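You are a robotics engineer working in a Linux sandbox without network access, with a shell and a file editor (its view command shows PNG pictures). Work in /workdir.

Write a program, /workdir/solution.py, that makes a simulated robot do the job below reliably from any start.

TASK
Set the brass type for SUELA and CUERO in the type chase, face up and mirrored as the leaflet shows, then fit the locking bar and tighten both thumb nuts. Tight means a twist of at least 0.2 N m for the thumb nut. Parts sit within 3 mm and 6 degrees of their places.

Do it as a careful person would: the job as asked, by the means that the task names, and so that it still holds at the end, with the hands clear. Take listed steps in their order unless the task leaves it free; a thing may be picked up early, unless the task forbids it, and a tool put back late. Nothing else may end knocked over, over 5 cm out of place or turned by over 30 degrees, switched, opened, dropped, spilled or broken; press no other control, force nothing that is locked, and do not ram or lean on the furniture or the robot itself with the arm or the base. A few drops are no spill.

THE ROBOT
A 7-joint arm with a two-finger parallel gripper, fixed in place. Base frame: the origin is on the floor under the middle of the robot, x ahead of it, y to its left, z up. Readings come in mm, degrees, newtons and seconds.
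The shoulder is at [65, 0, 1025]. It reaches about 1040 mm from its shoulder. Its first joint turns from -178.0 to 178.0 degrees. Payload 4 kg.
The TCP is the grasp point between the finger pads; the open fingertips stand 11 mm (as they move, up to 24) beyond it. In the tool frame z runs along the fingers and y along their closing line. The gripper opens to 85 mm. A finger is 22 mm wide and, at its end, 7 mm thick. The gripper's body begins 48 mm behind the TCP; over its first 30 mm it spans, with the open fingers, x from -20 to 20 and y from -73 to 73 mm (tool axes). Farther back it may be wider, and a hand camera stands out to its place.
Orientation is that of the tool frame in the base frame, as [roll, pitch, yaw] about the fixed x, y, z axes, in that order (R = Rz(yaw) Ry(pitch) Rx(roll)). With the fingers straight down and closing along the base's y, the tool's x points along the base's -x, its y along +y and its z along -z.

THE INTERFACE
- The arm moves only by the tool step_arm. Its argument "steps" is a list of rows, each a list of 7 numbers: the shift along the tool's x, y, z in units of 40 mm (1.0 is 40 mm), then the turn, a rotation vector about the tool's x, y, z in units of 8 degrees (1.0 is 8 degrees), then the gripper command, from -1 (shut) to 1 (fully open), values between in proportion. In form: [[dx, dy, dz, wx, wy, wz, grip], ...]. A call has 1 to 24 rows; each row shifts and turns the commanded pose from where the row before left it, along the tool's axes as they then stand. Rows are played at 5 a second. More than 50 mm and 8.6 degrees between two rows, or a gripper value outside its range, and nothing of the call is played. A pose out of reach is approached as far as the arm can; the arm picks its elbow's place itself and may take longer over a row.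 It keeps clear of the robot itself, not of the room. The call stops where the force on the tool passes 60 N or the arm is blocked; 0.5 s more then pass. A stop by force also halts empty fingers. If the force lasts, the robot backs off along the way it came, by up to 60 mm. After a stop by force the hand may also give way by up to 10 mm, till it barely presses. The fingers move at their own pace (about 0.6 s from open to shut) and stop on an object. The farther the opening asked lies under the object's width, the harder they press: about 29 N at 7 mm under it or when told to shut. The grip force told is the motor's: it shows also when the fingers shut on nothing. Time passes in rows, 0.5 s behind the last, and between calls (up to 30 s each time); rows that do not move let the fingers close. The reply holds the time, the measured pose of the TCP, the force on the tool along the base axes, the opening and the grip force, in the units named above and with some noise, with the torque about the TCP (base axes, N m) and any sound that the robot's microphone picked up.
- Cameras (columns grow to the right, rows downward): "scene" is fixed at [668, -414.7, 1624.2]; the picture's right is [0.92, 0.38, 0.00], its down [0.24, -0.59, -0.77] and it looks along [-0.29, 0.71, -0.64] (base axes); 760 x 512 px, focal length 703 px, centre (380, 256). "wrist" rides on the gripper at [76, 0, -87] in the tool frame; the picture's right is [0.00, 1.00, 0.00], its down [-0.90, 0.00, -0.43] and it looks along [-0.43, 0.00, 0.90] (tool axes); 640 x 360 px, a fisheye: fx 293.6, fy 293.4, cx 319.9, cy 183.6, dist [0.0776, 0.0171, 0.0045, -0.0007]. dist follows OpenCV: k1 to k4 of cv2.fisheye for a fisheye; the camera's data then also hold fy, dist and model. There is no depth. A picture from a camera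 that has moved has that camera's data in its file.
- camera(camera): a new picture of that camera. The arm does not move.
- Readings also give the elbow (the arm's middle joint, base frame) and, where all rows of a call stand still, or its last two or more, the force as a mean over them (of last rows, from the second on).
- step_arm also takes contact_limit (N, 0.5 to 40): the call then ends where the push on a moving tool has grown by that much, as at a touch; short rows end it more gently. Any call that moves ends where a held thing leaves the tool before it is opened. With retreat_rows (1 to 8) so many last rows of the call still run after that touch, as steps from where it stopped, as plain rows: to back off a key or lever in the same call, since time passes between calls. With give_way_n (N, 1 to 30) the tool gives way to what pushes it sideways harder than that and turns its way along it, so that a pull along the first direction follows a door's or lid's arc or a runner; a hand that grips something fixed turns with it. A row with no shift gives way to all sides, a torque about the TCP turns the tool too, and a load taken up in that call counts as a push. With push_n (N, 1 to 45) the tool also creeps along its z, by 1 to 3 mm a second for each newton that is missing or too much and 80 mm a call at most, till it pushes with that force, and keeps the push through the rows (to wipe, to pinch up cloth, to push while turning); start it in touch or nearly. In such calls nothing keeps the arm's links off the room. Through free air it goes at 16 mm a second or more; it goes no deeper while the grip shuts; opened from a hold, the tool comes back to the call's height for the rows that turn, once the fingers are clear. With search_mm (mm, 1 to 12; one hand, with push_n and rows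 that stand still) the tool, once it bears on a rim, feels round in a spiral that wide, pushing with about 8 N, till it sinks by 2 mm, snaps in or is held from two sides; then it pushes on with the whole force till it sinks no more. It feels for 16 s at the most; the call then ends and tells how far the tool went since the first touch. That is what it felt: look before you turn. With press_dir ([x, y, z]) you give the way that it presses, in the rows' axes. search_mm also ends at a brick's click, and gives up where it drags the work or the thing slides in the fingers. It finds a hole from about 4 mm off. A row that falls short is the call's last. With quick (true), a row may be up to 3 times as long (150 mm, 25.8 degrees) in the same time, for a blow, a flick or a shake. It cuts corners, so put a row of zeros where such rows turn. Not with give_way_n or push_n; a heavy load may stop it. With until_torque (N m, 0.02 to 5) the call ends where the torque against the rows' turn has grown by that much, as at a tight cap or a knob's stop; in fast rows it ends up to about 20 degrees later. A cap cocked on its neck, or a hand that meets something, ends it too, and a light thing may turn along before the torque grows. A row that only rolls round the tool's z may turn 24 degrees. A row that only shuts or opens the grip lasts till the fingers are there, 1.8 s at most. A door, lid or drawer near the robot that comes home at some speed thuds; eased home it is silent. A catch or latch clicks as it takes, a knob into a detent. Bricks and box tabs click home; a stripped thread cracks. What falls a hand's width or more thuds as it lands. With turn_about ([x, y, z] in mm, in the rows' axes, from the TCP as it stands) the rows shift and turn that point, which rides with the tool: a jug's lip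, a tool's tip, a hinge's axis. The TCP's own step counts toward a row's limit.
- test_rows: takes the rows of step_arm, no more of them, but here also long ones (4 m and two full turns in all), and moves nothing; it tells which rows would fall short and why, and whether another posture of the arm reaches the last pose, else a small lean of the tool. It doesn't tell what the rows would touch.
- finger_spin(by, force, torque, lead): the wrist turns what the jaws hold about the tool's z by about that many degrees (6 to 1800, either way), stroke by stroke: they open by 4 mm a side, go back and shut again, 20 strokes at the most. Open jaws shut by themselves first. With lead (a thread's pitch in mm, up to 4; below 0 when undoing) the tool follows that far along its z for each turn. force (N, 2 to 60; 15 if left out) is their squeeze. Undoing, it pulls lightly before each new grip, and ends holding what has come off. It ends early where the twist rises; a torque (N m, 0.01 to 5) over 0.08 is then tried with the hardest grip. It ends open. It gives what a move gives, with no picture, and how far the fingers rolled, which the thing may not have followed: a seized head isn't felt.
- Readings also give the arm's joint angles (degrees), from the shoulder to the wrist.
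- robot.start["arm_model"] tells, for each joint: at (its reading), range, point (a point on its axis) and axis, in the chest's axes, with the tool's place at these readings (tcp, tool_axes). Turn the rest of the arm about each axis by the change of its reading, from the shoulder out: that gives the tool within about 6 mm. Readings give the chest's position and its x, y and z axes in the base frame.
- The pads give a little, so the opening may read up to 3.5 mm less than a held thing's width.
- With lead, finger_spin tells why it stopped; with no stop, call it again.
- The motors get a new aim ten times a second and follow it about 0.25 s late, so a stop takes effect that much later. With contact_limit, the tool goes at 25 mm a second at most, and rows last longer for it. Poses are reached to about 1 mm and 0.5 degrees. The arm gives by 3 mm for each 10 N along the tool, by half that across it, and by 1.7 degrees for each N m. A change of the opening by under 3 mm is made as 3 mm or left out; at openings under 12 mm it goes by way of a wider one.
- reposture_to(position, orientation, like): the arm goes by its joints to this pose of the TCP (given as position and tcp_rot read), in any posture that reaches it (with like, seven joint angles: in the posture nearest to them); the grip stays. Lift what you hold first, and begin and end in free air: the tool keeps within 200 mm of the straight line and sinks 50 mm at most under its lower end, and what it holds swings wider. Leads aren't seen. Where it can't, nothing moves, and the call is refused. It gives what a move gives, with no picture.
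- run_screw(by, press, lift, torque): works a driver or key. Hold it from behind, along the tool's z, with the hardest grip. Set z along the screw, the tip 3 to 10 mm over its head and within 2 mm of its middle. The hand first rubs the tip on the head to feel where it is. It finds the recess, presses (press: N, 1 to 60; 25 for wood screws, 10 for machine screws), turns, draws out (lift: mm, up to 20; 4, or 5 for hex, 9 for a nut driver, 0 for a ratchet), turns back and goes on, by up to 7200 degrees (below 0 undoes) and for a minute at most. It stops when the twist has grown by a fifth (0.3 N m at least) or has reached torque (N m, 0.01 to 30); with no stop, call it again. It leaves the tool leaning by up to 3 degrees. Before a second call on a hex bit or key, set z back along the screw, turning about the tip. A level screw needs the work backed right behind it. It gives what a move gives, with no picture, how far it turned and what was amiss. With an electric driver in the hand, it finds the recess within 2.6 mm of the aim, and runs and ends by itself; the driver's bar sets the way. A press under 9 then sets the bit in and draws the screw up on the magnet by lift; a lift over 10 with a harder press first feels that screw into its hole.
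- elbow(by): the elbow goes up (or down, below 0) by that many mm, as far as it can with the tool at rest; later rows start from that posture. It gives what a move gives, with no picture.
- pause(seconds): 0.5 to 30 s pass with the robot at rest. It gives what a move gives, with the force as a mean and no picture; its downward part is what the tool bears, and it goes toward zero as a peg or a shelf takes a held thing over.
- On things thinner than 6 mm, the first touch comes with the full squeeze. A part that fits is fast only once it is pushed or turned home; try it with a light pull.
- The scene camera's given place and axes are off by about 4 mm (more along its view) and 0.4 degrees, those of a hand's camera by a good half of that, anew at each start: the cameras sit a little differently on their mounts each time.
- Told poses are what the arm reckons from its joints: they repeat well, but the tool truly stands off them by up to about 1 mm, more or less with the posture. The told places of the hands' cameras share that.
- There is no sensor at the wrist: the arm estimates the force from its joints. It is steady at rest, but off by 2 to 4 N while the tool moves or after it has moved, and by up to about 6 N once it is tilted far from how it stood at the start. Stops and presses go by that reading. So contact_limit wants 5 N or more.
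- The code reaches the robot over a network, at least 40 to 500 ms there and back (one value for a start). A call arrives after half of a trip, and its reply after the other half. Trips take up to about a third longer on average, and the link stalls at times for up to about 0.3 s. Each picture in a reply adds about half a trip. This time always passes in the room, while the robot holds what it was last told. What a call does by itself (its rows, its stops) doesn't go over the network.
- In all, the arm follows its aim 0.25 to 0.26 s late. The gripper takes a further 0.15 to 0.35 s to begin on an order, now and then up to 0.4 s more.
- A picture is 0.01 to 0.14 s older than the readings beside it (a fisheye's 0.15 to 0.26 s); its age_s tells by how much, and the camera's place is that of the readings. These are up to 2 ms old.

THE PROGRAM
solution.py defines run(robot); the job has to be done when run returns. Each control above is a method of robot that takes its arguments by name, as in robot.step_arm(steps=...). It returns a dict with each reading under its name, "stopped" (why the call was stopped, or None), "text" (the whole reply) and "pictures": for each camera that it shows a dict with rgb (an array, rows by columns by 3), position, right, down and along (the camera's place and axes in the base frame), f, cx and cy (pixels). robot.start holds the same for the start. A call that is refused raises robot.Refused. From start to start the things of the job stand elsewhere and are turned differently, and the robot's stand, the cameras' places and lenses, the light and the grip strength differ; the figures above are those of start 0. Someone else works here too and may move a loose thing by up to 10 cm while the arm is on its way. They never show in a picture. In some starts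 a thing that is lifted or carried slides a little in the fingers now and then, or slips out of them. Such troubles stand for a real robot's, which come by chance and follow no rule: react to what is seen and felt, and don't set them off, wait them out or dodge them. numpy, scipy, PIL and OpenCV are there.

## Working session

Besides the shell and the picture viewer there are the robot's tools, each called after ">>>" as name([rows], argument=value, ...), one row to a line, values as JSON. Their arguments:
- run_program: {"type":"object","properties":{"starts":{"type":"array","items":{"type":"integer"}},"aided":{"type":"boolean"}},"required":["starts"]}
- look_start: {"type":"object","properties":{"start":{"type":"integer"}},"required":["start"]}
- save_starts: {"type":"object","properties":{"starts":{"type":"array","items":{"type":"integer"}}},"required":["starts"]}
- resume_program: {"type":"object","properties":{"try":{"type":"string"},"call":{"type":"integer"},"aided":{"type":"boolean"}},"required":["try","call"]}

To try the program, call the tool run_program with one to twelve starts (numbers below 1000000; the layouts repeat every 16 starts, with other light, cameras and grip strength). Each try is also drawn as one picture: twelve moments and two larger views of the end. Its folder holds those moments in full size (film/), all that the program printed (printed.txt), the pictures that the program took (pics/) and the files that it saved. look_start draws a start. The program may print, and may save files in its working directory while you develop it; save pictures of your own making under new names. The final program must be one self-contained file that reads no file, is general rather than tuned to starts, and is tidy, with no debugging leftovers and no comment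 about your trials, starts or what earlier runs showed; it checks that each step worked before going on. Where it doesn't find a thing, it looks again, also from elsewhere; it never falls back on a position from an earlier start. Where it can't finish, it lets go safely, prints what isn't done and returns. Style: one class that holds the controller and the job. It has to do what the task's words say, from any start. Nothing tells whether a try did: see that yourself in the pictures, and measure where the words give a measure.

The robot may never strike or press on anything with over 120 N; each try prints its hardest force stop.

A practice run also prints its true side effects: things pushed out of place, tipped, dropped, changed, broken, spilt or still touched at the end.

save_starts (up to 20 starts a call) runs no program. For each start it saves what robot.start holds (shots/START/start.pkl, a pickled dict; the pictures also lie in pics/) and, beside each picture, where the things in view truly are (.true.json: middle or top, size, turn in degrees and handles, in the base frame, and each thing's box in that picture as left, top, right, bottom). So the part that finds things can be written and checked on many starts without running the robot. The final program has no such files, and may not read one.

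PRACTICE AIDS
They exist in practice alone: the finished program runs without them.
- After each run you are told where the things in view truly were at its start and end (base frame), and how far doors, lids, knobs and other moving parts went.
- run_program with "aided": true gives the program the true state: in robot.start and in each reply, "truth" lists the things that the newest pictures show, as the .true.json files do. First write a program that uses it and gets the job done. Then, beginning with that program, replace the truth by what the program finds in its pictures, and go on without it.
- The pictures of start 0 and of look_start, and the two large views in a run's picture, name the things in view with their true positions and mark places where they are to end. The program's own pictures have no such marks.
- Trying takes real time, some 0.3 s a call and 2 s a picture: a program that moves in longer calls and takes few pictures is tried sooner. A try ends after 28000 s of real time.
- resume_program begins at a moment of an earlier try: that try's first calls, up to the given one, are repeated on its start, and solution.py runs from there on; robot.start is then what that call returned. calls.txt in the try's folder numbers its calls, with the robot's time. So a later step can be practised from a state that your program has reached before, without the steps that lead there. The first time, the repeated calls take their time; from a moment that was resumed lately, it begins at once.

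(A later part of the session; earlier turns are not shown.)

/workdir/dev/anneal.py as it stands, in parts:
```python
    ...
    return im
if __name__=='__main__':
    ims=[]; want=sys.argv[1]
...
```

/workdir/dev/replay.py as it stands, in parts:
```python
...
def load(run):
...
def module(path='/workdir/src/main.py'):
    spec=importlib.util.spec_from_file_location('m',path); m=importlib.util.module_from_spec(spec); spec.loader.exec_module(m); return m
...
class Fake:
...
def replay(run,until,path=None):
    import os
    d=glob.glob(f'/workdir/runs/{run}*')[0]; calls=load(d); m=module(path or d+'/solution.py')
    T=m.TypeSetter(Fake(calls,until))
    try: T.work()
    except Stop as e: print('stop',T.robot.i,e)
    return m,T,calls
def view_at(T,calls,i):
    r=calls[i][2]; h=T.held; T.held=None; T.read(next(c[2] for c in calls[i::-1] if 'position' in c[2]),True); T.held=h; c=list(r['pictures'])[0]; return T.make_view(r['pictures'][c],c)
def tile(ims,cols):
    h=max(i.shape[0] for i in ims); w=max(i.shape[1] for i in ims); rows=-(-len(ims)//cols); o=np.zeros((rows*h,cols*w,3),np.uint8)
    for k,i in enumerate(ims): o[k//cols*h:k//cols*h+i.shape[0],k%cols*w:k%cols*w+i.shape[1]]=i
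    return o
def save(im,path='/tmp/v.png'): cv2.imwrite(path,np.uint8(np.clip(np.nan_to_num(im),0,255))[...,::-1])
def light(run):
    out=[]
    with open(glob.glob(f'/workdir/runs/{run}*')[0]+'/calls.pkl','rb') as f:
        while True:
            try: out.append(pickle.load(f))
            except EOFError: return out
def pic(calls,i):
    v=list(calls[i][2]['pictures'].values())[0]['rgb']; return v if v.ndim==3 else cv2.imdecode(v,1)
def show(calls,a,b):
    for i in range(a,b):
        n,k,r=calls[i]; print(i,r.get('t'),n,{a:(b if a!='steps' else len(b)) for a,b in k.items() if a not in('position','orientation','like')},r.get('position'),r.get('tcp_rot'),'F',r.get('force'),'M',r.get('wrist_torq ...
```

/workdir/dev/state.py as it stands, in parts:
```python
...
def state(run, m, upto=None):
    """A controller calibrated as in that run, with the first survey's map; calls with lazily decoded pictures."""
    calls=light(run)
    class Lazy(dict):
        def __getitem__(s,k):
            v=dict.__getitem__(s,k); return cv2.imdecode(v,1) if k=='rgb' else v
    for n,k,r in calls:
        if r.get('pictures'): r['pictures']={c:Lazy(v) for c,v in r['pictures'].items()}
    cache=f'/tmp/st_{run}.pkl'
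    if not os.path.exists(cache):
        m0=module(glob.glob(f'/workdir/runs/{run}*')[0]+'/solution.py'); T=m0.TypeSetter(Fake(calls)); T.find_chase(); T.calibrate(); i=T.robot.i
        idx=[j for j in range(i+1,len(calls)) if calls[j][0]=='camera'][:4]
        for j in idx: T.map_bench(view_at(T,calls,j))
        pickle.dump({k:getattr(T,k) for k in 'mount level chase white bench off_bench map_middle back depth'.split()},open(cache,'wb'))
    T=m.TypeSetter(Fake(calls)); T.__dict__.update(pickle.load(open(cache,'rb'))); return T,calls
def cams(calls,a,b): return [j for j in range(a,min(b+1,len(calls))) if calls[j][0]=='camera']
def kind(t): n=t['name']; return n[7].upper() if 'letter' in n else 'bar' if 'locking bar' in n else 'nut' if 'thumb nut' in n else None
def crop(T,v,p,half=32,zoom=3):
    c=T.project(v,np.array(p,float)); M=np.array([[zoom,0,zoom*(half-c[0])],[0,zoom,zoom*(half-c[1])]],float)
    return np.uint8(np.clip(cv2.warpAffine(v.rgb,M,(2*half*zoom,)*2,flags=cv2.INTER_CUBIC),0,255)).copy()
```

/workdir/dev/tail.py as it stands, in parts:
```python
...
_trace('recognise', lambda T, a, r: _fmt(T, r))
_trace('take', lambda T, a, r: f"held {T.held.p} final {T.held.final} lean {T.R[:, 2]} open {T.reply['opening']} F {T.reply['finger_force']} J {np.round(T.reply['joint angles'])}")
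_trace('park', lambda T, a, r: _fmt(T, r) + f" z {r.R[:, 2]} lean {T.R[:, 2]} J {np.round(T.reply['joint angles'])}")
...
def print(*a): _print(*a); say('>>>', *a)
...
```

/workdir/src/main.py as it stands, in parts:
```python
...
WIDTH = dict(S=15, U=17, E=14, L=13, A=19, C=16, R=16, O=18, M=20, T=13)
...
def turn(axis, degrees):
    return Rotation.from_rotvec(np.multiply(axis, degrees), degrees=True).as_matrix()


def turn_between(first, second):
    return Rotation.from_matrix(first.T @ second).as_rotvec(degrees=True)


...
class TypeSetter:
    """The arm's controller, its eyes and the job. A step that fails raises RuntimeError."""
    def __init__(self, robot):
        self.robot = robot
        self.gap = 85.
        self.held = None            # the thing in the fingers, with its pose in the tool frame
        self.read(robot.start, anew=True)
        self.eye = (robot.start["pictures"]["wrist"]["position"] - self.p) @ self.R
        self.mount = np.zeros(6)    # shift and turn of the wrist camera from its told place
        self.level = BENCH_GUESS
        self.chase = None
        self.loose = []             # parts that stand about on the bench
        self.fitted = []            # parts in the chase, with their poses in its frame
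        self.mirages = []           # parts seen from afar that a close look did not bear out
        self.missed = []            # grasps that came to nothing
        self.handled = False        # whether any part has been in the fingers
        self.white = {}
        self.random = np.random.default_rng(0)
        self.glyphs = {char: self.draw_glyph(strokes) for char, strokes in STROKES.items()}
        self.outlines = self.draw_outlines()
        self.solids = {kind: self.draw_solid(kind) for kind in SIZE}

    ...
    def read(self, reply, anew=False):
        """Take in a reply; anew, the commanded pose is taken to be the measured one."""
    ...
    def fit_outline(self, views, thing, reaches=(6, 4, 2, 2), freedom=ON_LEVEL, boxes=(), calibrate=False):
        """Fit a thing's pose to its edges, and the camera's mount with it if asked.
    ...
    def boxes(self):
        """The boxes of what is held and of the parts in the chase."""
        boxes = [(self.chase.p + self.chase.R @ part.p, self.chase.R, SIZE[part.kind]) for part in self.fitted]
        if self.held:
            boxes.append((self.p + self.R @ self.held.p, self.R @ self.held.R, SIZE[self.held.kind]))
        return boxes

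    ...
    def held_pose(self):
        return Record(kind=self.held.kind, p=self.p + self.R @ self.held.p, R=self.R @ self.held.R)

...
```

```bash
cd /workdir; cat > /tmp/a.py <<'E'
import sys; sys.path.insert(0,'dev')
from state import *
m=module(); T,c=state('025_start12',m)
ims=[]
for a,b,p in ((229,243,[417,452.6,777.7]),(1254,1268,[417,452.6,777.7]),(597,611,[738.5,223,747])):
    for j in cams(c,a,b):
        v=view_at(T,c,j); ims.append(crop(T,v,p,50,3))
save(tile(ims,4))
for j in cams(c,229,243)[:1]:
    print([t for t in c[j][2]['truth'] if kind(t)=='U'])
E
python /tmp/a.py
```

```text
[{'name': 'letter u type', 'centre': [418.0, 479.0, 764.0], 'size': [17.0, 20.0, 23.0], 'yaw': -45.0, 'tilt': 0, 'foot_top_z': [752.0, 775.0]}, {'name': 'letter u type', 'centre': [417.0, 452.0, 777.0], 'size': [17.0, 20.0, 23.0], 'yaw': -136.0, 'tilt': 89, 'foot_top_z': [764.0, 790.0]}]
```

View /tmp/v.png

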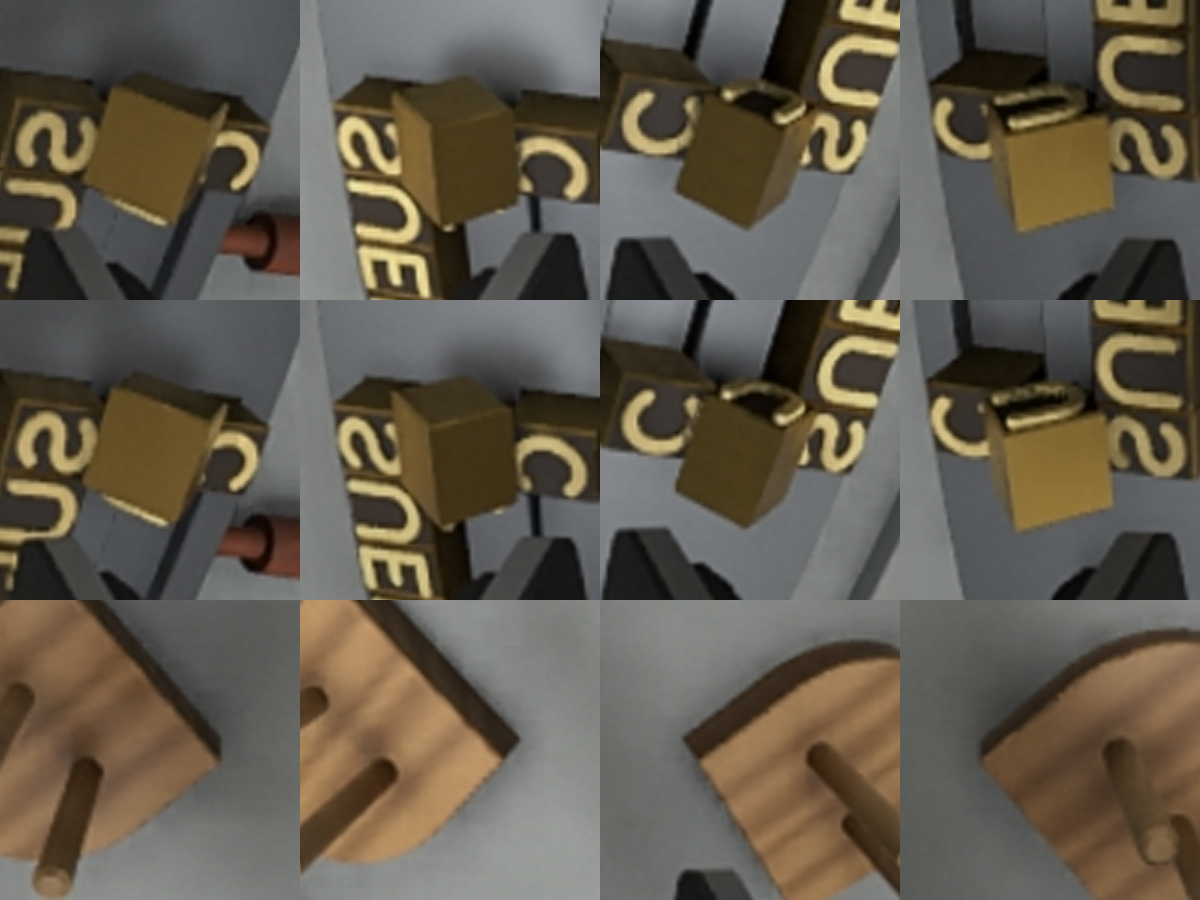

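```bash
cd /workdir; grep -v stroke runs/025_start1/log.txt | cut -c1-230 | awk '/bar/{f=1} {if(f||/>>>|examine|park|suspects|survey/)print}' | grep -v -E "seated|set_letter|check_chase" | awk '!/lower/ || /22.00/' | grep -v -E "recognise [A-Z]|final True" | head -70
```

```text
43 t70 survey R1.92 L1.92 M1.92 U1.91 A1.90 S1.90 C1.88 T1.88 O1.87 E1.84 U1.82 E1.78 bar1.71 nut1.69 nut1.68 missing []
43 t70 review_rows True
55 t90 hover  TRUE slide [ 0.3 -0.4 -0.7] tilt 1
81 t133 hover  TRUE slide [ 0.2  0.2 -1.7] tilt 0
107 t173 hover  TRUE slide [ 0.4 -0.1 -1.5] tilt 0
   !129 reposture_to [382.1, 501.1, 820.6] 0.0 stopped: the held thing left the tool; the commanded pose is now the measured one
>>> Trouble: L slipped out of the fingers
150 t258 survey R1.92 A1.91 M1.91 U1.90 C1.88 T1.88 O1.86 E1.84 nut1.79 bar1.77 nut1.70 missing ['L']
150 t258 suspects C[390.87 509.46 763.  ] y-46.7 s48.91 (err [  59.9 -124.5   11. ] 23) C[117.88 631.4  745.64] y-45.3 s20.01 (err [-213.1   -2.6   -6.4] 25) C[262.36 772.   748.58] y-47.5 s19.51 (err [-68.6 138.   -3.4] 22) C[ 99
165 t289 examine L[390.6  508.51 765.53] y134.2 s77.14 (err [-0.4 -0.5 -0.5] -1) stands False z [0.6  0.59 0.54]
171 t304 take held [ 0.38 -0.   24.54] final False lean [ 0.1  -0.1  -0.99] open 13.3 F 42.5 J [ 72.  57.  24.  66. -14.  62.  -7.]
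179 t321 park L[162.89 538.29 750.6 ] y81.5 (err [-0.1 -0.7 -1.4] 1) z [-0. -0.  1.] lean [ 0.84 -0.12 -0.53] J [ 108.   64.    2.   70.   48.   83. -138.]
196 t351 examine L[162.61 538.69 750.62] y80.6 (err [-0.4 -0.3 -1.4] -0) stands True z [0. 0. 1.]
217 t400 survey Linf R1.92 M1.92 A1.91 U1.91 C1.89 T1.88 O1.87 E1.84 nut1.79 bar1.77 nut1.72 missing []
223 t412 review_rows True
239 t441 hover  TRUE slide [ 0.1  0.2 -0.7] tilt 1
265 t481 hover  TRUE slide [-0.3 -0.4 -1.1] tilt 0
288 t516 hover  TRUE slide [ 0.  -0.1 -1.1] tilt 0
314 t561 hover  TRUE slide [ 0.9 -0.5 -1.3] tilt 0
341 t600 hover  TRUE slide [-0.2 -0.1 -1.5] tilt 4
365 t637 hover  TRUE slide [ 0.1  0.  -1. ] tilt 0
389 t678 hover  TRUE slide [ 0.5  0.6 -1.3] tilt 0
400 t694 recognise bar[449.86 524.85 743.6 ] y133.8 s0.81 (err [-0.1 -0.2 -0.4] 180)
410 t706 hover  TRUE slide [ 0.  -0.  -0.4] tilt 0
413 t711 lower 0 0 22.00 13.74 180 -> True at [-0.51 -0.46 34.37] held [ 0.25 -0.   22.76] under 20.4 F [-0.3, 0.8, -1.6]
416 t715 lower 0 1 22.00 13.74 180 -> True at [ 0.25  1.51 34.47] held [ 0.25 -0.   22.76] under 20.5 F [-0.8, 1.2, -1.2]
419 t718 lower 0 -1 22.00 13.74 180 -> True at [-0.14 -1.3  34.88] held [ 0.25 -0.   22.76] under 20.9 F [-1.1, 1.3, -1.7]
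422 t722 lower 1 0 22.00 13.74 180 -> True at [ 0.75  0.74 34.37] held [ 0.25 -0.   22.76] under 20.4 F [-0.6, 1.0, -1.3]
425 t726 lower -1 0 22.00 13.74 180 -> True at [-1.06 -0.1  34.48] held [ 0.25 -0.   22.76] under 20.5 F [-0.6, 1.8, -2.2]
428 t730 lower 2 0 22.00 13.74 180 -> True at [ 1.77  0.24 34.38] held [ 0.25 -0.   22.76] under 20.4 F [-1.0, 0.4, -1.4]
431 t735 lower -2 0 22.00 13.74 180 -> True at [-1.87  0.04 34.57] held [ 0.25 -0.   22.76] under 20.6 F [0.7, 0.4, -2.9]
>>> Trouble: the bar does not go onto its studs
440 t749 park bar[482.89 318.29 743.6 ] y166.0 (err [-1.1  0.3 -0.4] -180) z [-0. -0.  1.] lean [-0.05  0.01 -1.  ] J [ 27.  44. -14.  84.  10.  55. 122.]
460 t793 survey M1.90 T1.88 bar1.71 nut1.69 nut1.68 missing []
470 t810 review_rows True
476 t817 recognise bar[484.22 317.99 743.6 ] y165.7 s0.84 (err [ 0.2 -0.  -0.4] 180)
   !482 step_arm [484.2, 318.1, 831.9] 0.0 stopped in row 5: the held thing left the tool; the commanded pose is now the measured one
>>> Trouble: bar slipped out of the fingers
502 t862 survey M1.90 T1.88 nut1.72 nut1.69 bar1.69 missing []
517 t887 examine bar[483.26 314.96 743.6 ] y164.3 s437.33 (err [-0.7 -1.  -0.4] -180) stands True z [0. 0. 1.]
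525 t895 review_rows True
531 t903 recognise bar[483.23 315.43 743.6 ] y164.3 s0.85 (err [-0.8 -0.6 -0.4] -180)
543 t920 hover  TRUE slide [ 0.4  0.7 -0.7] tilt 0
546 t924 lower 0 0 22.00 16.45 180 -> False at [ 0.39  0.49 30.82] held [ 0.69  0.   20.05] under 16.8 F [-0.6, 0.7, -2.0]
553 t936 press_on 0.20
558 t943 press_on 0.20
562 t947 recognise nut[185.28 463.23 746.6 ] y-3.7 s0.89 (err [ 0.3 -0.8 -0.4] -170)
572 t961 hover  TRUE slide [-0.4  0.  -0.7] tilt 0
575 t966 lower 80.00 0 22.00 12.00 -> True at [80.46 -0.22 31.9 ] held [ 0.12 -0.   20.6 ] under 14.9 F [0.0, 1.3, 0.1]
675 t1138 press_on 0.20
681 t1145 recognise nut[388.92 269.75 746.6 ] y-0.8 s0.92 (err [-0.1 -0.2 -0.4] 16)
691 t1159 hover  TRUE slide [-0.1  0.3 -1.6] tilt 0
694 t1164 lower -80.00 0 22.00 12.00 -> True at [-79.94   0.02  31.  ] held [ 1.02  0.   20.5 ] under 14.0 F [-0.6, 0.2, -0.2]
794 t1326 press_on 0.20
>>> The job is done.
```

```bash
cd /workdir; cat dev/drops.py; ls runs/*/meta.pkl; grep -c examine runs/*/log.txt | grep -v ":0"
```

```text
import sys; sys.path.insert(0,'/workdir/dev')
from replay import *
import copy, os
def cases(m, runs=('015_start4','015_start5','015_start8','015_start10')):
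    for run in runs:
        cache=f'/tmp/{run}.pkl'
        meta=pickle.load(open(f'/workdir/runs/{run}/meta.pkl','rb'))
        if not os.path.exists(cache):
            calls=load(run); keep={i for d in meta['drops'] for i in d['views']+[d['first']]}
            for i,c in enumerate(calls):
                if i not in keep: c[2].pop('pictures',None)
            pickle.dump(calls,open(cache,'wb'))
        calls=pickle.load(open(cache,'rb'))
        for k,d in enumerate(meta['drops']):
            c0,state,_=pickle.load(open(f'/tmp/sv_{run}.pkl','rb')); calls[0]=c0[0]; T=m.TypeSetter(Fake(calls)); T.__dict__.update(state); T.fitted=meta['fitted']
            d=m.Record(**d); d.name=f"{run[9:]}.{k}{d.kind}"; d.high=view_at(T,calls,d.first); d.all=calls[d.first][2]['truth']; d.views=[view_at(T,calls,i) for i in d.views]; d.c=np.array(d.truth['centre'])
            yield T,d
def crop(T,v,p,half=32,zoom=3):
    c=T.project(v,np.array(p,float)); M=np.array([[zoom,0,zoom*(half-c[0])],[0,zoom,zoom*(half-c[1])]],float)
    return np.uint8(np.clip(cv2.warpAffine(v.rgb,M,(2*half*zoom,)*2,flags=cv2.INTER_CUBIC),0,255)).copy(),M
runs/015_start10/meta.pkl
runs/015_start4/meta.pkl
runs/015_start5/meta.pkl
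runs/015_start8/meta.pkl
runs/018_start0/log.txt:3
runs/018_start2/log.txt:9
runs/020_start2/log.txt:2
runs/020_start5/log.txt:57
runs/021_start12/log.txt:8
runs/021_start13/log.txt:11
runs/021_start5/log.txt:1
runs/021_start8/log.txt:13
runs/025_start1/log.txt:3
runs/025_start12/log.txt:45
```

```bash
cd /workdir; cat > /tmp/a.py <<'E'
import sys; sys.path.insert(0,'dev')
from state import *
c=light('025_start1')
show(c,401,433)
for j in (410,413,416,419,422,543,546):
    print(j,[(t['centre'],t['yaw'],t['tilt']) for t in c[j][2].get('truth',[]) if kind(t)=='bar' or 'chase' in t['name']])
save(tile([pic(c,410),pic(c,543)],1))
E
python /tmp/a.py | cut -c1-230; sed -n '/^400 /,/^413 /p' runs/025_start1/log.txt | cut -c1-250
```

```text
401 688.9 step_arm {'steps': 4} [548.4, 188.8, 833.0] [179.8, -0.2, 111.3] F [0.4, 0.7, -0.6] M [0.08, 0.01, -0.03] 85.3 0.1 
402 690.1 pause {'seconds': 0.5} [548.7, 188.7, 832.1] [-179.9, -0.2, 111.3] F [1.4, -0.9, -1.0] M [0.29, 0.13, -0.01] 85.3 0.0 
403 None camera {'camera': 'wrist'} None None F None M None None None 
404 692.6 step_arm {'steps': 4} [707.2, 250.5, 831.8] [-179.9, -0.2, 111.3] F [0.9, -0.9, -0.7] M [0.19, 0.09, -0.02] 85.3 0.2 
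405 693.8 pause {'seconds': 0.5} [707.2, 250.5, 831.8] [-179.9, -0.2, 111.3] F [1.0, -0.9, -0.7] M [0.15, 0.11, 0.0] 85.3 0.1 
406 None camera {'camera': 'wrist'} None None F None M None None None 
407 695.8 step_arm {'steps': 2} [642.6, 225.6, 831.7] [180.0, 0.4, 111.3] F [1.2, 0.5, -1.7] M [0.03, 0.11, -0.12] 85.3 0.1 
408 705.1 reposture_to {} [644.1, 225.0, 831.7] [180.0, -0.1, -68.6] F [0.2, 0.8, -0.8] M [-0.12, -0.01, -0.1] 85.3 0.0 
409 706.9 step_arm {'steps': 2} [705.8, 251.1, 833.5] [-179.9, 0.0, -68.6] F [0.3, 0.7, -1.4] M [-0.05, 0.02, -0.13] 85.3 0.0 
410 708.1 pause {'seconds': 0.5} [705.7, 250.6, 832.9] [180.0, -0.1, -68.6] F [0.3, 0.7, -1.5] M [-0.04, 0.02, -0.13] 85.3 0.0 
411 None camera {'camera': 'wrist'} None None F None M None None None 
412 710.6 step_arm {'steps': 4} [548.8, 188.0, 831.0] [179.7, 0.1, -69.1] F [0.2, 0.7, -0.6] M [-0.16, -0.01, -0.09] 84.7 0.1 
413 711.7 pause {'seconds': 0.5} [548.5, 188.4, 831.7] [179.8, 0.1, -69.0] F [0.2, 0.6, -1.1] M [-0.12, -0.05, -0.11] 85.3 0.0 
414 None camera {'camera': 'wrist'} None None F None M None None None 
415 715.7 step_arm {'steps': 1} [548.5, 188.4, 831.6] [179.8, 0.1, -69.0] F [0.2, 0.6, -1.0] M [-0.15, -0.05, -0.09] 49.9 0.0 
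416 718.9 step_arm {'steps': 9} [371.5, 524.4, 833.4] [-179.9, 0.3, -44.9] F [0.1, 0.1, -1.5] M [0.03, -0.06, -0.29] 49.9 0.0 
417 720.0 pause {'seconds': 0.5} [371.3, 524.5, 833.2] [-179.9, 0.3, -44.9] F [0.1, 0.0, -1.5] M [0.05, -0.08, -0.29] 49.9 0.0 
418 None camera {'camera': 'wrist'} None None F None M None None None 
419 721.9 step_arm {'steps': 1} [370.2, 524.9, 831.8] [-179.9, 0.3, -44.8] F [0.9, 0.4, -0.9] M [0.04, 0.04, -0.29] 49.9 0.0 
420 722.9 step_arm {'steps': 2} [386.7, 453.7, 832.3] [-179.6, -0.2, -44.7] F [-0.3, 0.3, -1.1] M [0.08, -0.04, -0.11] 49.9 0.1 
421 724.0 pause {'seconds': 0.5} [386.9, 454.0, 831.8] [-179.8, -0.4, -44.7] F [-0.2, 0.1, -1.3] M [0.12, -0.02, -0.13] 49.9 0.0 
422 None camera {'camera': 'wrist'} None None F None M None None None 
423 725.5 step_arm {'steps': 3} [391.6, 477.6, 928.1] [179.8, -0.2, -44.8] F [1.3, -0.8, -2.2] M [0.21, 0.15, -0.05] 49.9 0.0 
424 726.7 pause {'seconds': 0.5} [391.5, 477.6, 928.9] [179.8, -0.1, -44.8] F [0.9, -0.3, -1.4] M [0.15, 0.13, -0.11] 49.9 0.1 
425 None camera {'camera': 'wrist'} None None F None M None None None 
426 729.1 step_arm {'steps': 1} [391.6, 477.6, 928.9] [179.8, -0.1, -44.8] F [0.9, -0.3, -1.4] M [0.15, 0.11, -0.1] 85.3 0.1 
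427 730.0 step_arm {'steps': 1} [392.5, 478.3, 970.2] [-179.6, 0.1, -44.8] F [1.3, 0.3, -1.1] M [-0.05, 0.3, -0.09] 84.7 0.1 
428 731.7 reposture_to {} [391.8, 478.7, 969.7] [-180.0, -0.1, -67.6] F [0.9, -0.1, -1.4] M [0.09, 0.17, -0.09] 85.3 0.0 
429 734.3 step_arm {'steps': 6} [197.2, 641.9, 970.4] [-180.0, 0.1, -44.9] F [0.4, 0.0, -2.0] M [0.0, 0.0, -0.01] 84.7 0.1 
430 735.4 pause {'seconds': 0.5} [197.3, 641.9, 970.9] [-180.0, 0.1, -44.9] F [0.2, 0.0, -2.4] M [0.01, -0.04, -0.03] 85.3 0.0 
431 None camera {'camera': 'wrist'} None None F None M None None None 
432 740.4 step_arm {'steps': 4} [313.9, 555.6, 969.2] [-180.0, 0.1, -44.9] F [1.0, 0.0, -1.9] M [-0.04, 0.14, -0.06] 85.3 0.1 
410 [([536.0, 448.0, 744.0], -46.0, 0)]
413 [([536.0, 448.0, 744.0], -46.0, 0)]
416 [([536.0, 448.0, 744.0], -46.0, 0), ([362.0, 447.0, 760.0], -45.0, 0)]
419 [([536.0, 448.0, 744.0], -46.0, 0), ([362.0, 447.0, 760.0], -45.0, 0)]
422 [([536.0, 448.0, 744.0], -46.0, 0), ([362.0, 447.0, 760.0], -45.0, 0)]
543 [([536.0, 448.0, 744.0], -46.0, 0), ([362.0, 447.0, 760.0], -45.0, 0)]
546 [([536.0, 448.0, 744.0], -46.0, 0), ([362.0, 447.0, 760.0], -45.0, 0)]
400 t694 recognise bar[449.86 524.85 743.6 ] y133.8 s0.81 (err [-0.1 -0.2 -0.4] 180)
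405 t701 take held [-0.41 -0.   21.1 ] final True lean [-0.01  0.   -1.  ] open 16.0 F 42.7 J [53. 63.  0. 54. -1. 63. 81.]
410 t706 check_chase True chase[387.3  481.63 748.6 ] y-45.1 s0.74
410 t706 hover  TRUE slide [ 0.  -0.  -0.4] tilt 0
413 t711 lower 0 0 22.00 13.74 180 -> True at [-0.51 -0.46 34.37] held [ 0.25 -0.   22.76] under 20.4 F [-0.3, 0.8, -1.6]Traceback (most recent call last):
  File "/tmp/a.py", line 7, in <module>
    save(tile([pic(c,410),pic(c,543)],1))
               ~~~^^^^^^^
  File "/workdir/dev/replay.py", line 52, in pic
    v=list(calls[i][2]['pictures'].values())[0]['rgb']; return v if v.ndim==3 else cv2.imdecode(v,1)
      ~~~~~~~~~~~~~~~~~~~~~~~~~~~~~~~~~~~~~~^^^
IndexError: list index out of range
```

View /tmp/v.png

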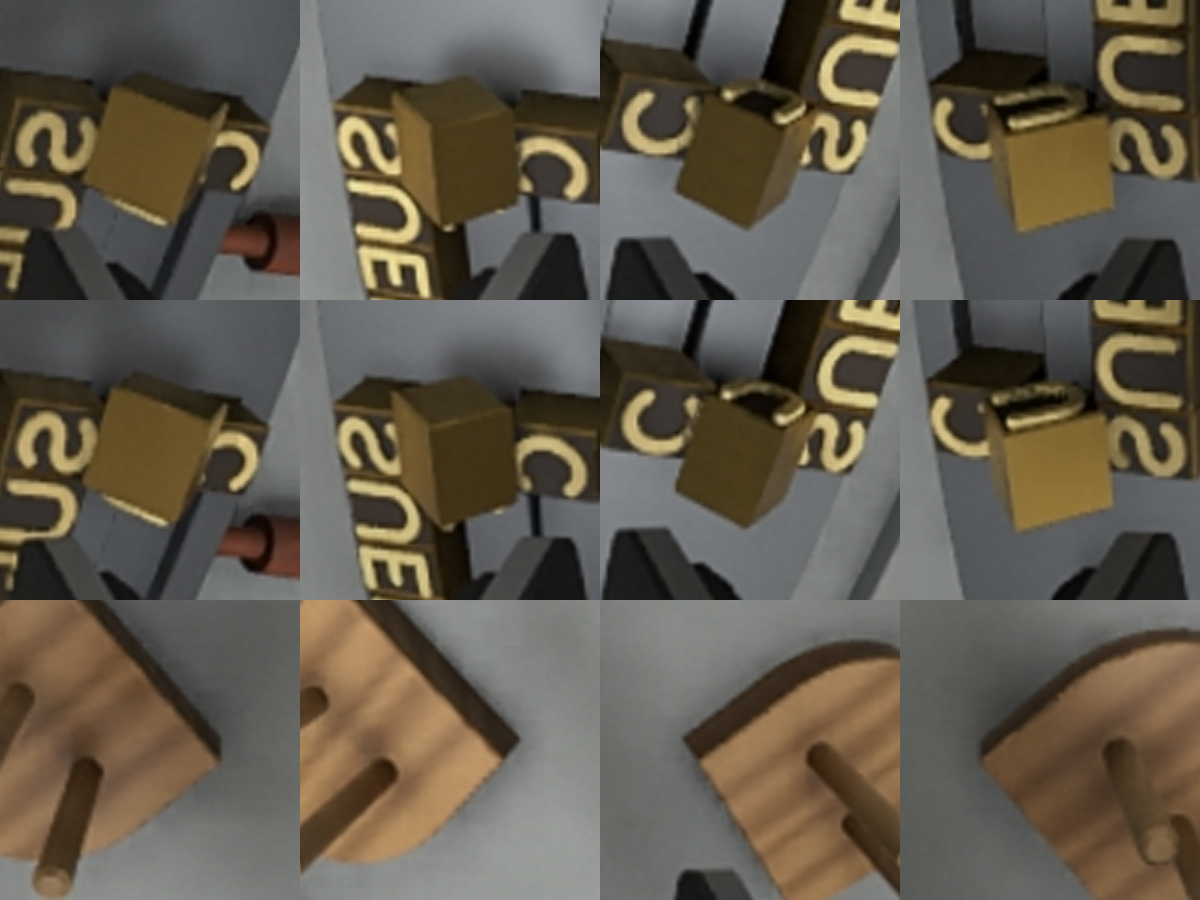

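```bash
cd /workdir; python - <<'E'
import re
for f in ('dev/replay.py','dev/state.py'):
    s=open(f).read()
    s=s.replace("glob.glob(f'/workdir/runs/{run}*')[0]","sorted(glob.glob(f'/workdir/runs/{run}*'))[0]")
    open(f,'w').write(s)
E
cat > /tmp/a.py <<'E'
import sys; sys.path.insert(0,'dev')
from state import *
c=light('025_start1')
show(c,404,423)
for j in (410,413,416,419,422,543,546):
    print(j,[(t['centre'],t['yaw'],t['tilt']) for t in c[j][2].get('truth',[]) if kind(t)=='bar' or 'chase' in t['name']])
show(c,541,548)
save(cv2.resize(tile([pic(c,410),pic(c,543)],1),None,fx=1.6,fy=1.6))
E
python /tmp/a.py | cut -c1-200
```

```text
404 699.8 step_arm {'steps': 10, 'contact_limit': 9} [449.9, 525.3, 764.3] [-179.8, -0.3, 134.1] F [-0.6, 1.4, -0.2] M [-0.33, -0.14, 0.17] 25.0 0.0 
405 701.0 step_arm {'steps': 1} [450.0, 525.4, 764.7] [-179.8, -0.3, 134.1] F [-0.8, 1.5, 0.2] M [-0.37, -0.16, 0.16] 16.0 42.7 
406 702.5 step_arm {'steps': 5} [449.2, 524.7, 830.7] [-179.8, -0.3, 134.1] F [-0.4, 1.4, -1.6] M [-0.31, -0.07, 0.01] 16.0 42.9 
407 704.0 step_arm {'steps': 4} [390.6, 477.6, 831.0] [179.8, 0.1, 134.6] F [-0.3, 1.7, -2.5] M [-0.22, 0.0, 0.0] 16.0 43.0 
408 704.8 step_arm {'steps': 1} [391.6, 477.7, 818.2] [179.9, 0.1, 135.1] F [-0.2, 1.3, -2.2] M [-0.36, -0.08, 0.08] 16.0 43.1 
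409 705.8 pause {'seconds': 0.5} [391.7, 477.3, 817.7] [179.9, 0.1, 135.1] F [-0.6, 1.6, -2.8] M [-0.35, -0.15, 0.12] 16.0 42.8 
410 None camera {'camera': 'wrist'} None None F None M None None None 
411 706.9 step_arm {'steps': 1} [387.6, 481.0, 814.4] [180.0, -2.7, 134.7] F [-1.0, 0.8, -3.0] M [-0.14, -0.14, 0.12] 16.0 43.3 
412 708.5 step_arm {'steps': 5, 'contact_limit': 6} [387.7, 481.1, 809.3] [179.9, -2.5, 134.7] F [-1.0, 1.3, 0.1] M [-0.22, -0.33, 0.19] 16.0 42.4 
413 710.7 step_arm {'steps': 9, 'contact_limit': 6} [387.5, 480.9, 805.7] [-179.8, -2.3, 135.1] F [-0.3, 0.8, -1.6] M [-0.04, -0.16, 0.13] 16.0 42.9 stopped in row 8: the force on the tool changed by 
414 711.5 step_arm {'steps': 1} [388.2, 480.1, 809.3] [-180.0, -3.0, 135.1] F [-0.8, 0.1, -3.4] M [-0.12, -0.13, 0.01] 16.0 43.0 
415 712.5 step_arm {'steps': 2, 'contact_limit': 6} [389.4, 481.4, 809.1] [179.8, -2.6, 134.6] F [-1.3, 0.8, -2.0] M [-0.2, -0.3, 0.09] 16.0 43.5 
416 714.6 step_arm {'steps': 9, 'contact_limit': 6} [389.4, 481.6, 805.8] [179.9, -2.5, 134.7] F [-0.8, 1.2, -1.2] M [-0.25, -0.24, 0.09] 16.0 43.1 stopped in row 8: the force on the tool changed by a
417 715.4 step_arm {'steps': 1} [389.3, 481.9, 810.3] [179.8, -2.5, 134.7] F [-1.0, 0.4, -3.4] M [-0.07, -0.11, -0.03] 16.0 42.7 
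418 716.5 step_arm {'steps': 2, 'contact_limit': 6} [387.9, 479.6, 809.3] [-179.9, -3.0, 135.1] F [-0.1, 1.5, -2.3] M [-0.33, -0.09, 0.05] 16.0 43.4 
419 718.4 step_arm {'steps': 9, 'contact_limit': 6} [387.3, 479.9, 806.2] [-179.8, -2.8, 135.1] F [-1.1, 1.3, -1.7] M [-0.27, -0.14, 0.01] 16.0 42.6 stopped in row 6: the force on the tool changed by 
420 719.2 step_arm {'steps': 1} [387.0, 479.6, 809.8] [-179.9, -3.0, 135.1] F [-0.8, 1.1, -2.3] M [-0.08, -0.16, -0.04] 16.0 42.4 
421 720.2 step_arm {'steps': 2, 'contact_limit': 6} [388.9, 480.2, 808.3] [179.9, -2.5, 134.7] F [-0.8, 0.8, -3.1] M [-0.21, -0.18, 0.02] 16.0 42.5 
422 722.2 step_arm {'steps': 9, 'contact_limit': 6} [389.2, 480.7, 805.7] [179.9, -2.5, 134.6] F [-0.6, 1.0, -1.3] M [-0.18, -0.08, 0.11] 16.0 43.1 stopped in row 7: the force on the tool changed by a
410 [([392.0, 477.0, 797.0], -45.0, 0), ([362.0, 447.0, 760.0], -45.0, 0)]
413 [([387.0, 482.0, 785.0], -45.0, 0), ([362.0, 447.0, 760.0], -45.0, 0)]
416 [([389.0, 482.0, 786.0], -45.0, 0), ([362.0, 447.0, 760.0], -45.0, 0)]
419 [([387.0, 481.0, 786.0], -45.0, 0), ([362.0, 447.0, 760.0], -45.0, 0)]
422 [([389.0, 481.0, 786.0], -45.0, 0), ([362.0, 447.0, 760.0], -45.0, 0)]
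543 [([393.0, 478.0, 798.0], -45.0, 0), ([362.0, 447.0, 760.0], -45.0, 0)]
546 [([393.0, 477.0, 779.0], -45.0, 3), ([362.0, 447.0, 760.0], -45.0, 0)]
541 918.7 step_arm {'steps': 1} [393.1, 477.1, 818.7] [179.7, -0.1, 134.6] F [0.0, 0.4, -2.0] M [-0.06, -0.04, -0.08] 16.0 42.5 
542 919.8 pause {'seconds': 0.5} [392.9, 477.0, 818.3] [179.8, -0.1, 134.6] F [0.3, 0.5, -2.6] M [-0.08, 0.02, -0.05] 16.0 43.2 
543 None camera {'camera': 'wrist'} None None F None M None None None 
544 920.8 step_arm {'steps': 1} [393.8, 475.9, 813.3] [-179.9, -3.9, 135.0] F [-1.0, 0.9, -1.8] M [-0.18, -0.33, 0.12] 16.0 42.9 
545 922.4 step_arm {'steps': 5, 'contact_limit': 6} [393.7, 475.6, 806.4] [179.9, -3.3, 135.0] F [-1.2, 0.4, -3.0] M [-0.05, -0.18, -0.03] 16.0 42.4 
546 924.2 step_arm {'steps': 6, 'contact_limit': 6} [393.8, 475.7, 799.4] [179.9, -3.3, 135.0] F [-0.6, 0.7, -2.0] M [-0.11, -0.27, 0.19] 16.0 42.8 
547 925.9 step_arm {'steps': 1} [393.7, 475.6, 799.4] [179.9, -3.3, 135.0] F [-0.7, 0.8, -0.8] M [-0.13, -0.26, 0.0] 22.2 0.0 
```

View /tmp/v.png

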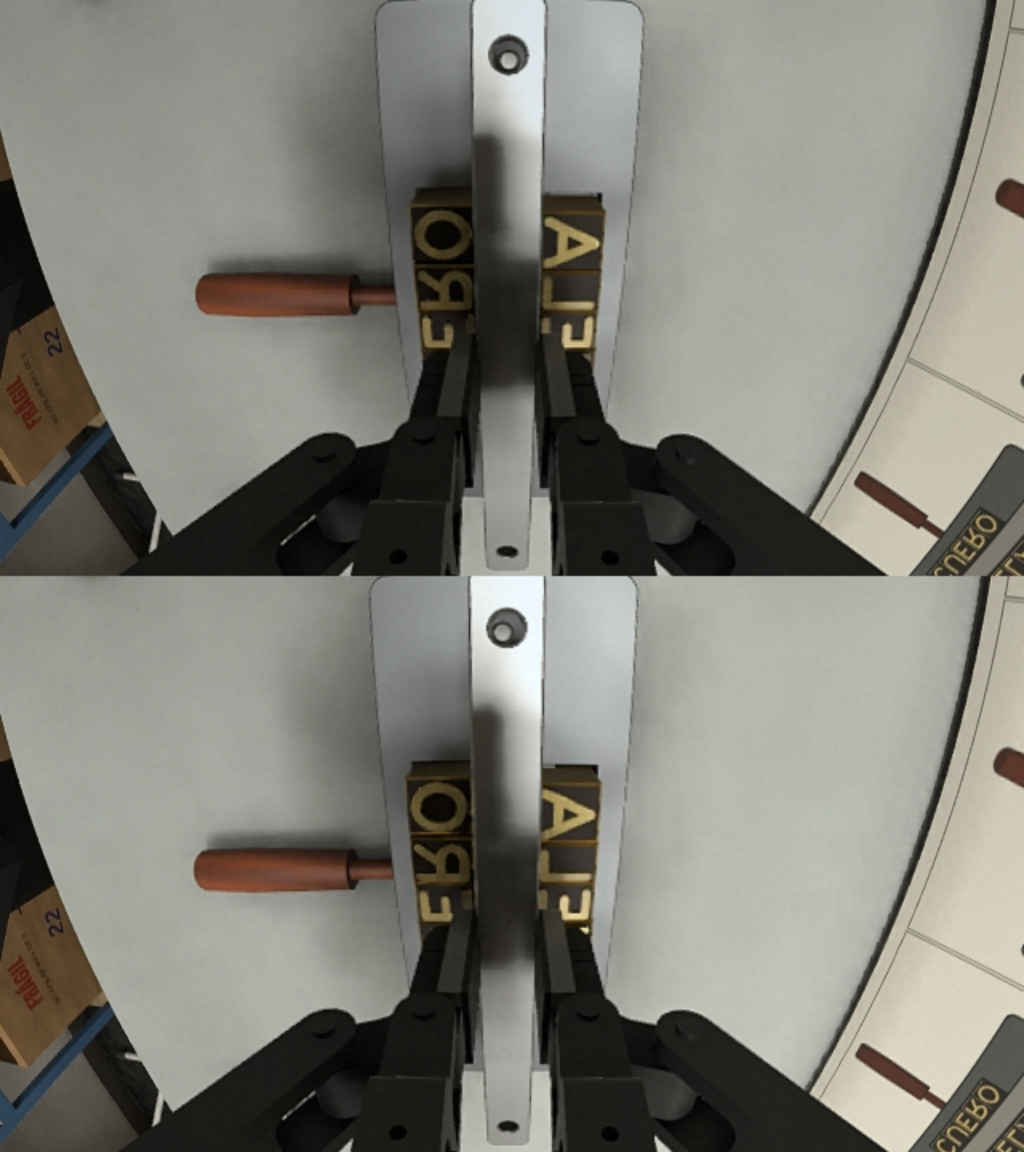

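```bash
cd /workdir; cat > dev/barviews.py <<'E'
import sys; sys.path.insert(0,'/workdir/dev')
from state import *
import copy
def collect():
    m=module(); out=[]
    for run in ('018_start0','018_start2','020_start0','020_start2','020_start5','021_start5','021_start8','021_start12','021_start13','025_start1','025_start3','025_start12'):
        try: T,c=state(run,m)
        except BaseException as e: print(run,'x',repr(e)); continue
        for j in cams(c,0,len(c)):
            r=c[j-1][2]
            if 'wrist' not in c[j][2]['pictures'] or not 15<r.get('opening',0)<17 or r['finger_force']<10: continue
            t=[t for t in c[j][2].get('truth',[]) if kind(t)=='bar' and np.linalg.norm(np.subtract(t['centre'],r['position']))<30]
            if t: out.append(dict(run=run,j=j,start=c[0][2]|{'pictures':{k:{a:b for a,b in v.items() if a!='rgb'} for k,v in c[0][2]['pictures'].items()}},view=view_at(T,c,j),reply=r,truth=t[0],state={k:getattr(T,k) for k in 'mount level chase white'.split()}))
        del c
    pickle.dump(out,open('/tmp/barviews.pkl','wb'))
if __name__=='__main__': collect()
E
python dev/barviews.py; cat > /tmp/a.py <<'E'
import sys; sys.path.insert(0,'dev')
from state import *
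m=module(); R_=m.Record
for d in pickle.load(open('/tmp/barviews.pkl','rb')):
    T=m.TypeSetter(Fake([(0,0,d['start'])])); T.__dict__.update(d['state']); T.read(d['reply'],True)
    true=(np.array(d['truth']['centre'])-T.p)@T.R
    T.held=R_(kind='bar',p=np.array([0,0,21.]),R=m.turn(m.X,180),width=16)
    T.fitted=[]
    for row in m.ROWS:
        x=row.half
        for ch in row.word: T.fitted.append(R_(kind=ch,p=np.array([x-m.WIDTH[ch]/2,row.y,14]))); x-=m.WIDTH[ch]
    o=f"{d['run']} true {true} {d['truth']['tilt']} |"
    fx,fp,fz=[*T.R[:,0],0,0,0],[0,0,0,*T.R[:,1]],[*T.R[:,2],0,0,0]
    for fr in ([fx,fp,fz],[fx,fp],[fx,fz]):
        f=T.fit_outline([d['view']],T.held_pose(),(10,6,4,2,2),np.array(fr)); p=(f.p-T.p)@T.R
        o+=f" x{p[0]:5.1f} z{p[2]:5.1f} p{(m.turn_between(T.held_pose().R,f.R))[1]:5.1f} s{f.score:.2f} |"
    for re in ((6,4,2,2),(2,2)):
        f=T.fit_outline([d['view']],T.chase,re,boxes=T.boxes()); o+=f" {((f.p-T.chase.p)@T.chase.R)[:2]} s{f.score:.2f}"
    print(o)
E
python /tmp/a.py
```

```text
018_start0 x AttributeError("'TypeSetter' object has no attribute 'depth'")
018_start2 x AttributeError("'TypeSetter' object has no attribute 'depth'")
020_start0 x AttributeError("'TypeSetter' object has no attribute 'depth'")
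020_start2 x AttributeError("'TypeSetter' object has no attribute 'depth'")
020_start5 x AttributeError("'TypeSetter' object has no attribute 'depth'")
021_start5 true [-0.91  0.21 21.7 ] 0 | x -0.7 z 20.8 p  3.4 s0.60 | x -0.7 z 21.0 p  3.6 s0.60 | x -1.0 z 21.9 p  0.0 s0.65 | [ 0.14 -0.42] s0.85 [ 0.14 -0.42] s0.85
021_start8 true [ 0.13 -0.57 21.3 ] 0 | x -0.0 z 22.7 p  1.3 s0.68 | x -0.2 z 21.0 p  1.2 s0.53 | x -0.3 z 20.9 p  0.0 s0.62 | [-0.04  0.03] s0.82 [-0.04  0.03] s0.82
021_start12 true [-0.14 -0.28 21.8 ] 0 | x  0.0 z 24.0 p  2.6 s0.74 | x -0.4 z 21.0 p  1.3 s0.59 | x -0.5 z 21.4 p  0.0 s0.52 | [ 0.   -0.05] s0.68 [ 0.01 -0.05] s0.68
021_start13 true [-0.15 -0.03 21.4 ] 0 | x -0.3 z 22.3 p  0.4 s0.65 | x  0.5 z 21.0 p  1.1 s0.65 | x  0.0 z 22.0 p  0.0 s0.65 | [ 0.17 -0.1 ] s0.72 [ 0.17 -0.1 ] s0.72
025_start1 true [-0.39 -0.04 20.7 ] 0 | x  0.3 z 22.8 p  2.7 s0.54 | x  0.2 z 21.0 p  1.2 s0.51 | x -0.1 z 21.1 p  0.0 s0.49 | [-0.43 -0.13] s0.78 [-0.43 -0.13] s0.78
025_start1 true [ 0.61  0.7  20.3 ] 0 | x  0.7 z 20.0 p  3.6 s0.67 | x  0.9 z 21.0 p  4.3 s0.67 | x  0.3 z 21.3 p  0.0 s0.61 | [-0.15 -0.19] s0.87 [-0.15 -0.19] s0.87
025_start3 true [ 0.03  0.64 21.6 ] 0 | x  0.0 z 24.6 p  2.2 s0.63 | x  0.2 z 21.0 p -0.5 s0.54 | x -0.7 z 22.4 p  0.0 s0.60 | [-0.03 -0.03] s0.68 [-0.03 -0.03] s0.68
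025_start12 true [ 0.1   0.28 21.7 ] 0 | x  1.2 z 24.7 p  3.7 s0.43 | x  0.8 z 21.0 p -0.2 s0.47 | x  0.9 z 21.7 p  0.0 s0.43 | [-0.41  0.22] s0.82 [-0.41  0.22] s0.82
```

```bash
cd /workdir; grep -E "check_chase|calibrate" runs/025_start1/log.txt | cut -c1-100 | head -32; python - <<'E'
import re,glob,numpy as np
for f in sorted(glob.glob('/workdir/runs/02[0-5]*/log.txt')):
    v=[(m.group(1),*map(float,m.group(2).split()),float(m.group(3)),float(m.group(4))) for m in re.finditer(r'check_chase (\w+) chase\[([^\]]*)\] y(\S+) s(\S+)',open(f).read())]
    if not v: continue
    a=np.array([x[1:] for x in v]); d=np.linalg.norm(a[:,:2]-np.median(a[:,:2],0),axis=1)
    print(f[14:28],len(v),'false',sum(x[0]=='False' for x in v),'dev',np.sort(d)[-4:].round(1),'yaw sd %.2f'%a[:,3].std(),'score min %.2f med %.2f'%(a[:,4].min(),np.median(a[:,4])))
E
```

```text
28 t41 calibrate chase[392.08 477.03 748.6 ] y-45.1 s0.94 level 739.1 mount [ 0.34  3.28 -0.11 -0.12
55 t90 check_chase True chase[391.9  476.91 748.6 ] y-45.1 s0.93
65 t105 check_chase True chase[392.09 476.81 748.6 ] y-45.1 s0.99
81 t133 check_chase True chase[391.74 477.27 748.6 ] y-45.1 s0.95
91 t149 check_chase True chase[391.84 477.06 748.6 ] y-45.1 s0.93
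107 t173 check_chase True chase[391.95 476.82 748.6 ] y-45.1 s0.95
117 t189 check_chase True chase[391.9  477.01 748.6 ] y-45.1 s0.97
223 t412 check_chase True chase[392.23 476.99 748.6 ] y-45.1 s1.00
239 t441 check_chase True chase[392.21 476.64 748.6 ] y-45.1 s0.96
249 t457 check_chase True chase[391.99 477.04 748.6 ] y-45.1 s1.00
265 t481 check_chase True chase[392.06 476.47 748.6 ] y-45.1 s0.96
272 t494 check_chase True chase[392.11 476.69 748.6 ] y-45.1 s0.97
288 t516 check_chase True chase[391.93 477.09 748.6 ] y-45.1 s0.94
298 t532 check_chase True chase[392.43 477.18 748.6 ] y-45.1 s0.96
314 t561 check_chase True chase[392.02 477.02 748.6 ] y-45.0 s0.95
324 t576 check_chase True chase[392.13 476.91 748.6 ] y-45.1 s1.00
341 t600 check_chase True chase[392.26 476.82 748.6 ] y-45.0 s0.91
351 t617 check_chase True chase[391.86 477.33 748.6 ] y-45.1 s0.94
365 t637 check_chase True chase[392.16 477.07 748.6 ] y-45.1 s0.93
375 t653 check_chase True chase[392.12 477.24 748.6 ] y-45.1 s0.96
389 t678 check_chase True chase[392.11 476.67 748.6 ] y-45.1 s0.98
396 t690 check_chase True chase[391.89 476.65 748.6 ] y-45.1 s0.95
410 t706 check_chase True chase[387.3  481.63 748.6 ] y-45.1 s0.74
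466 t806 check_chase True chase[392.01 476.79 748.6 ] y-45.1 s1.00
470 t810 check_chase True chase[392.55 476.58 748.6 ] y-45.0 s1.00
521 t892 check_chase True chase[391.86 476.59 748.6 ] y-45.0 s0.93
525 t895 check_chase True chase[391.89 476.92 748.6 ] y-45.1 s0.97
543 t920 check_chase True chase[391.9  476.96 748.6 ] y-45.1 s0.80
572 t961 check_chase True chase[391.98 477.55 748.6 ] y-45.1 s0.72
581 t972 check_chase True chase[392.03 477.4  748.6 ] y-45.1 s0.63
691 t1159 check_chase True chase[391.4  477.39 748.6 ] y-45.2 s0.85
700 t1170 check_chase True chase[391.35 477.38 748.6 ] y-45.3 s0.82
020_start0/log 25 false 0 dev [0.4 0.4 0.5 0.5] yaw sd 0.08 score min 0.63 med 0.86
020_start2/log 26 false 0 dev [0.4 0.5 0.5 0.5] yaw sd 0.08 score min 0.57 med 0.90
020_start5/log 45 false 0 dev [0.4 0.5 0.5 0.5] yaw sd 0.05 score min 0.85 med 0.96
021_start12/lo 23 false 0 dev [0.5 0.5 0.5 0.6] yaw sd 0.03 score min 0.63 med 0.95
021_start13/lo 28 false 0 dev [0.4 0.5 0.9 0.9] yaw sd 0.09 score min 0.49 med 0.89
021_start5/log 27 false 0 dev [0.4 0.5 0.5 0.6] yaw sd 0.06 score min 0.61 med 0.95
021_start8/log 29 false 0 dev [0.4 0.4 0.4 0.5] yaw sd 0.09 score min 0.59 med 0.91
025_start1/log 31 false 0 dev [0.7 0.7 0.7 6.6] yaw sd 0.05 score min 0.63 med 0.95
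025_start12/lo 50 false 0 dev [0.6 0.7 1.2 1.3] yaw sd 0.08 score min 0.61 med 0.94
025_start3/log 25 false 0 dev [0.5 0.5 0.6 0.7] yaw sd 0.07 score min 0.63 med 0.89
```

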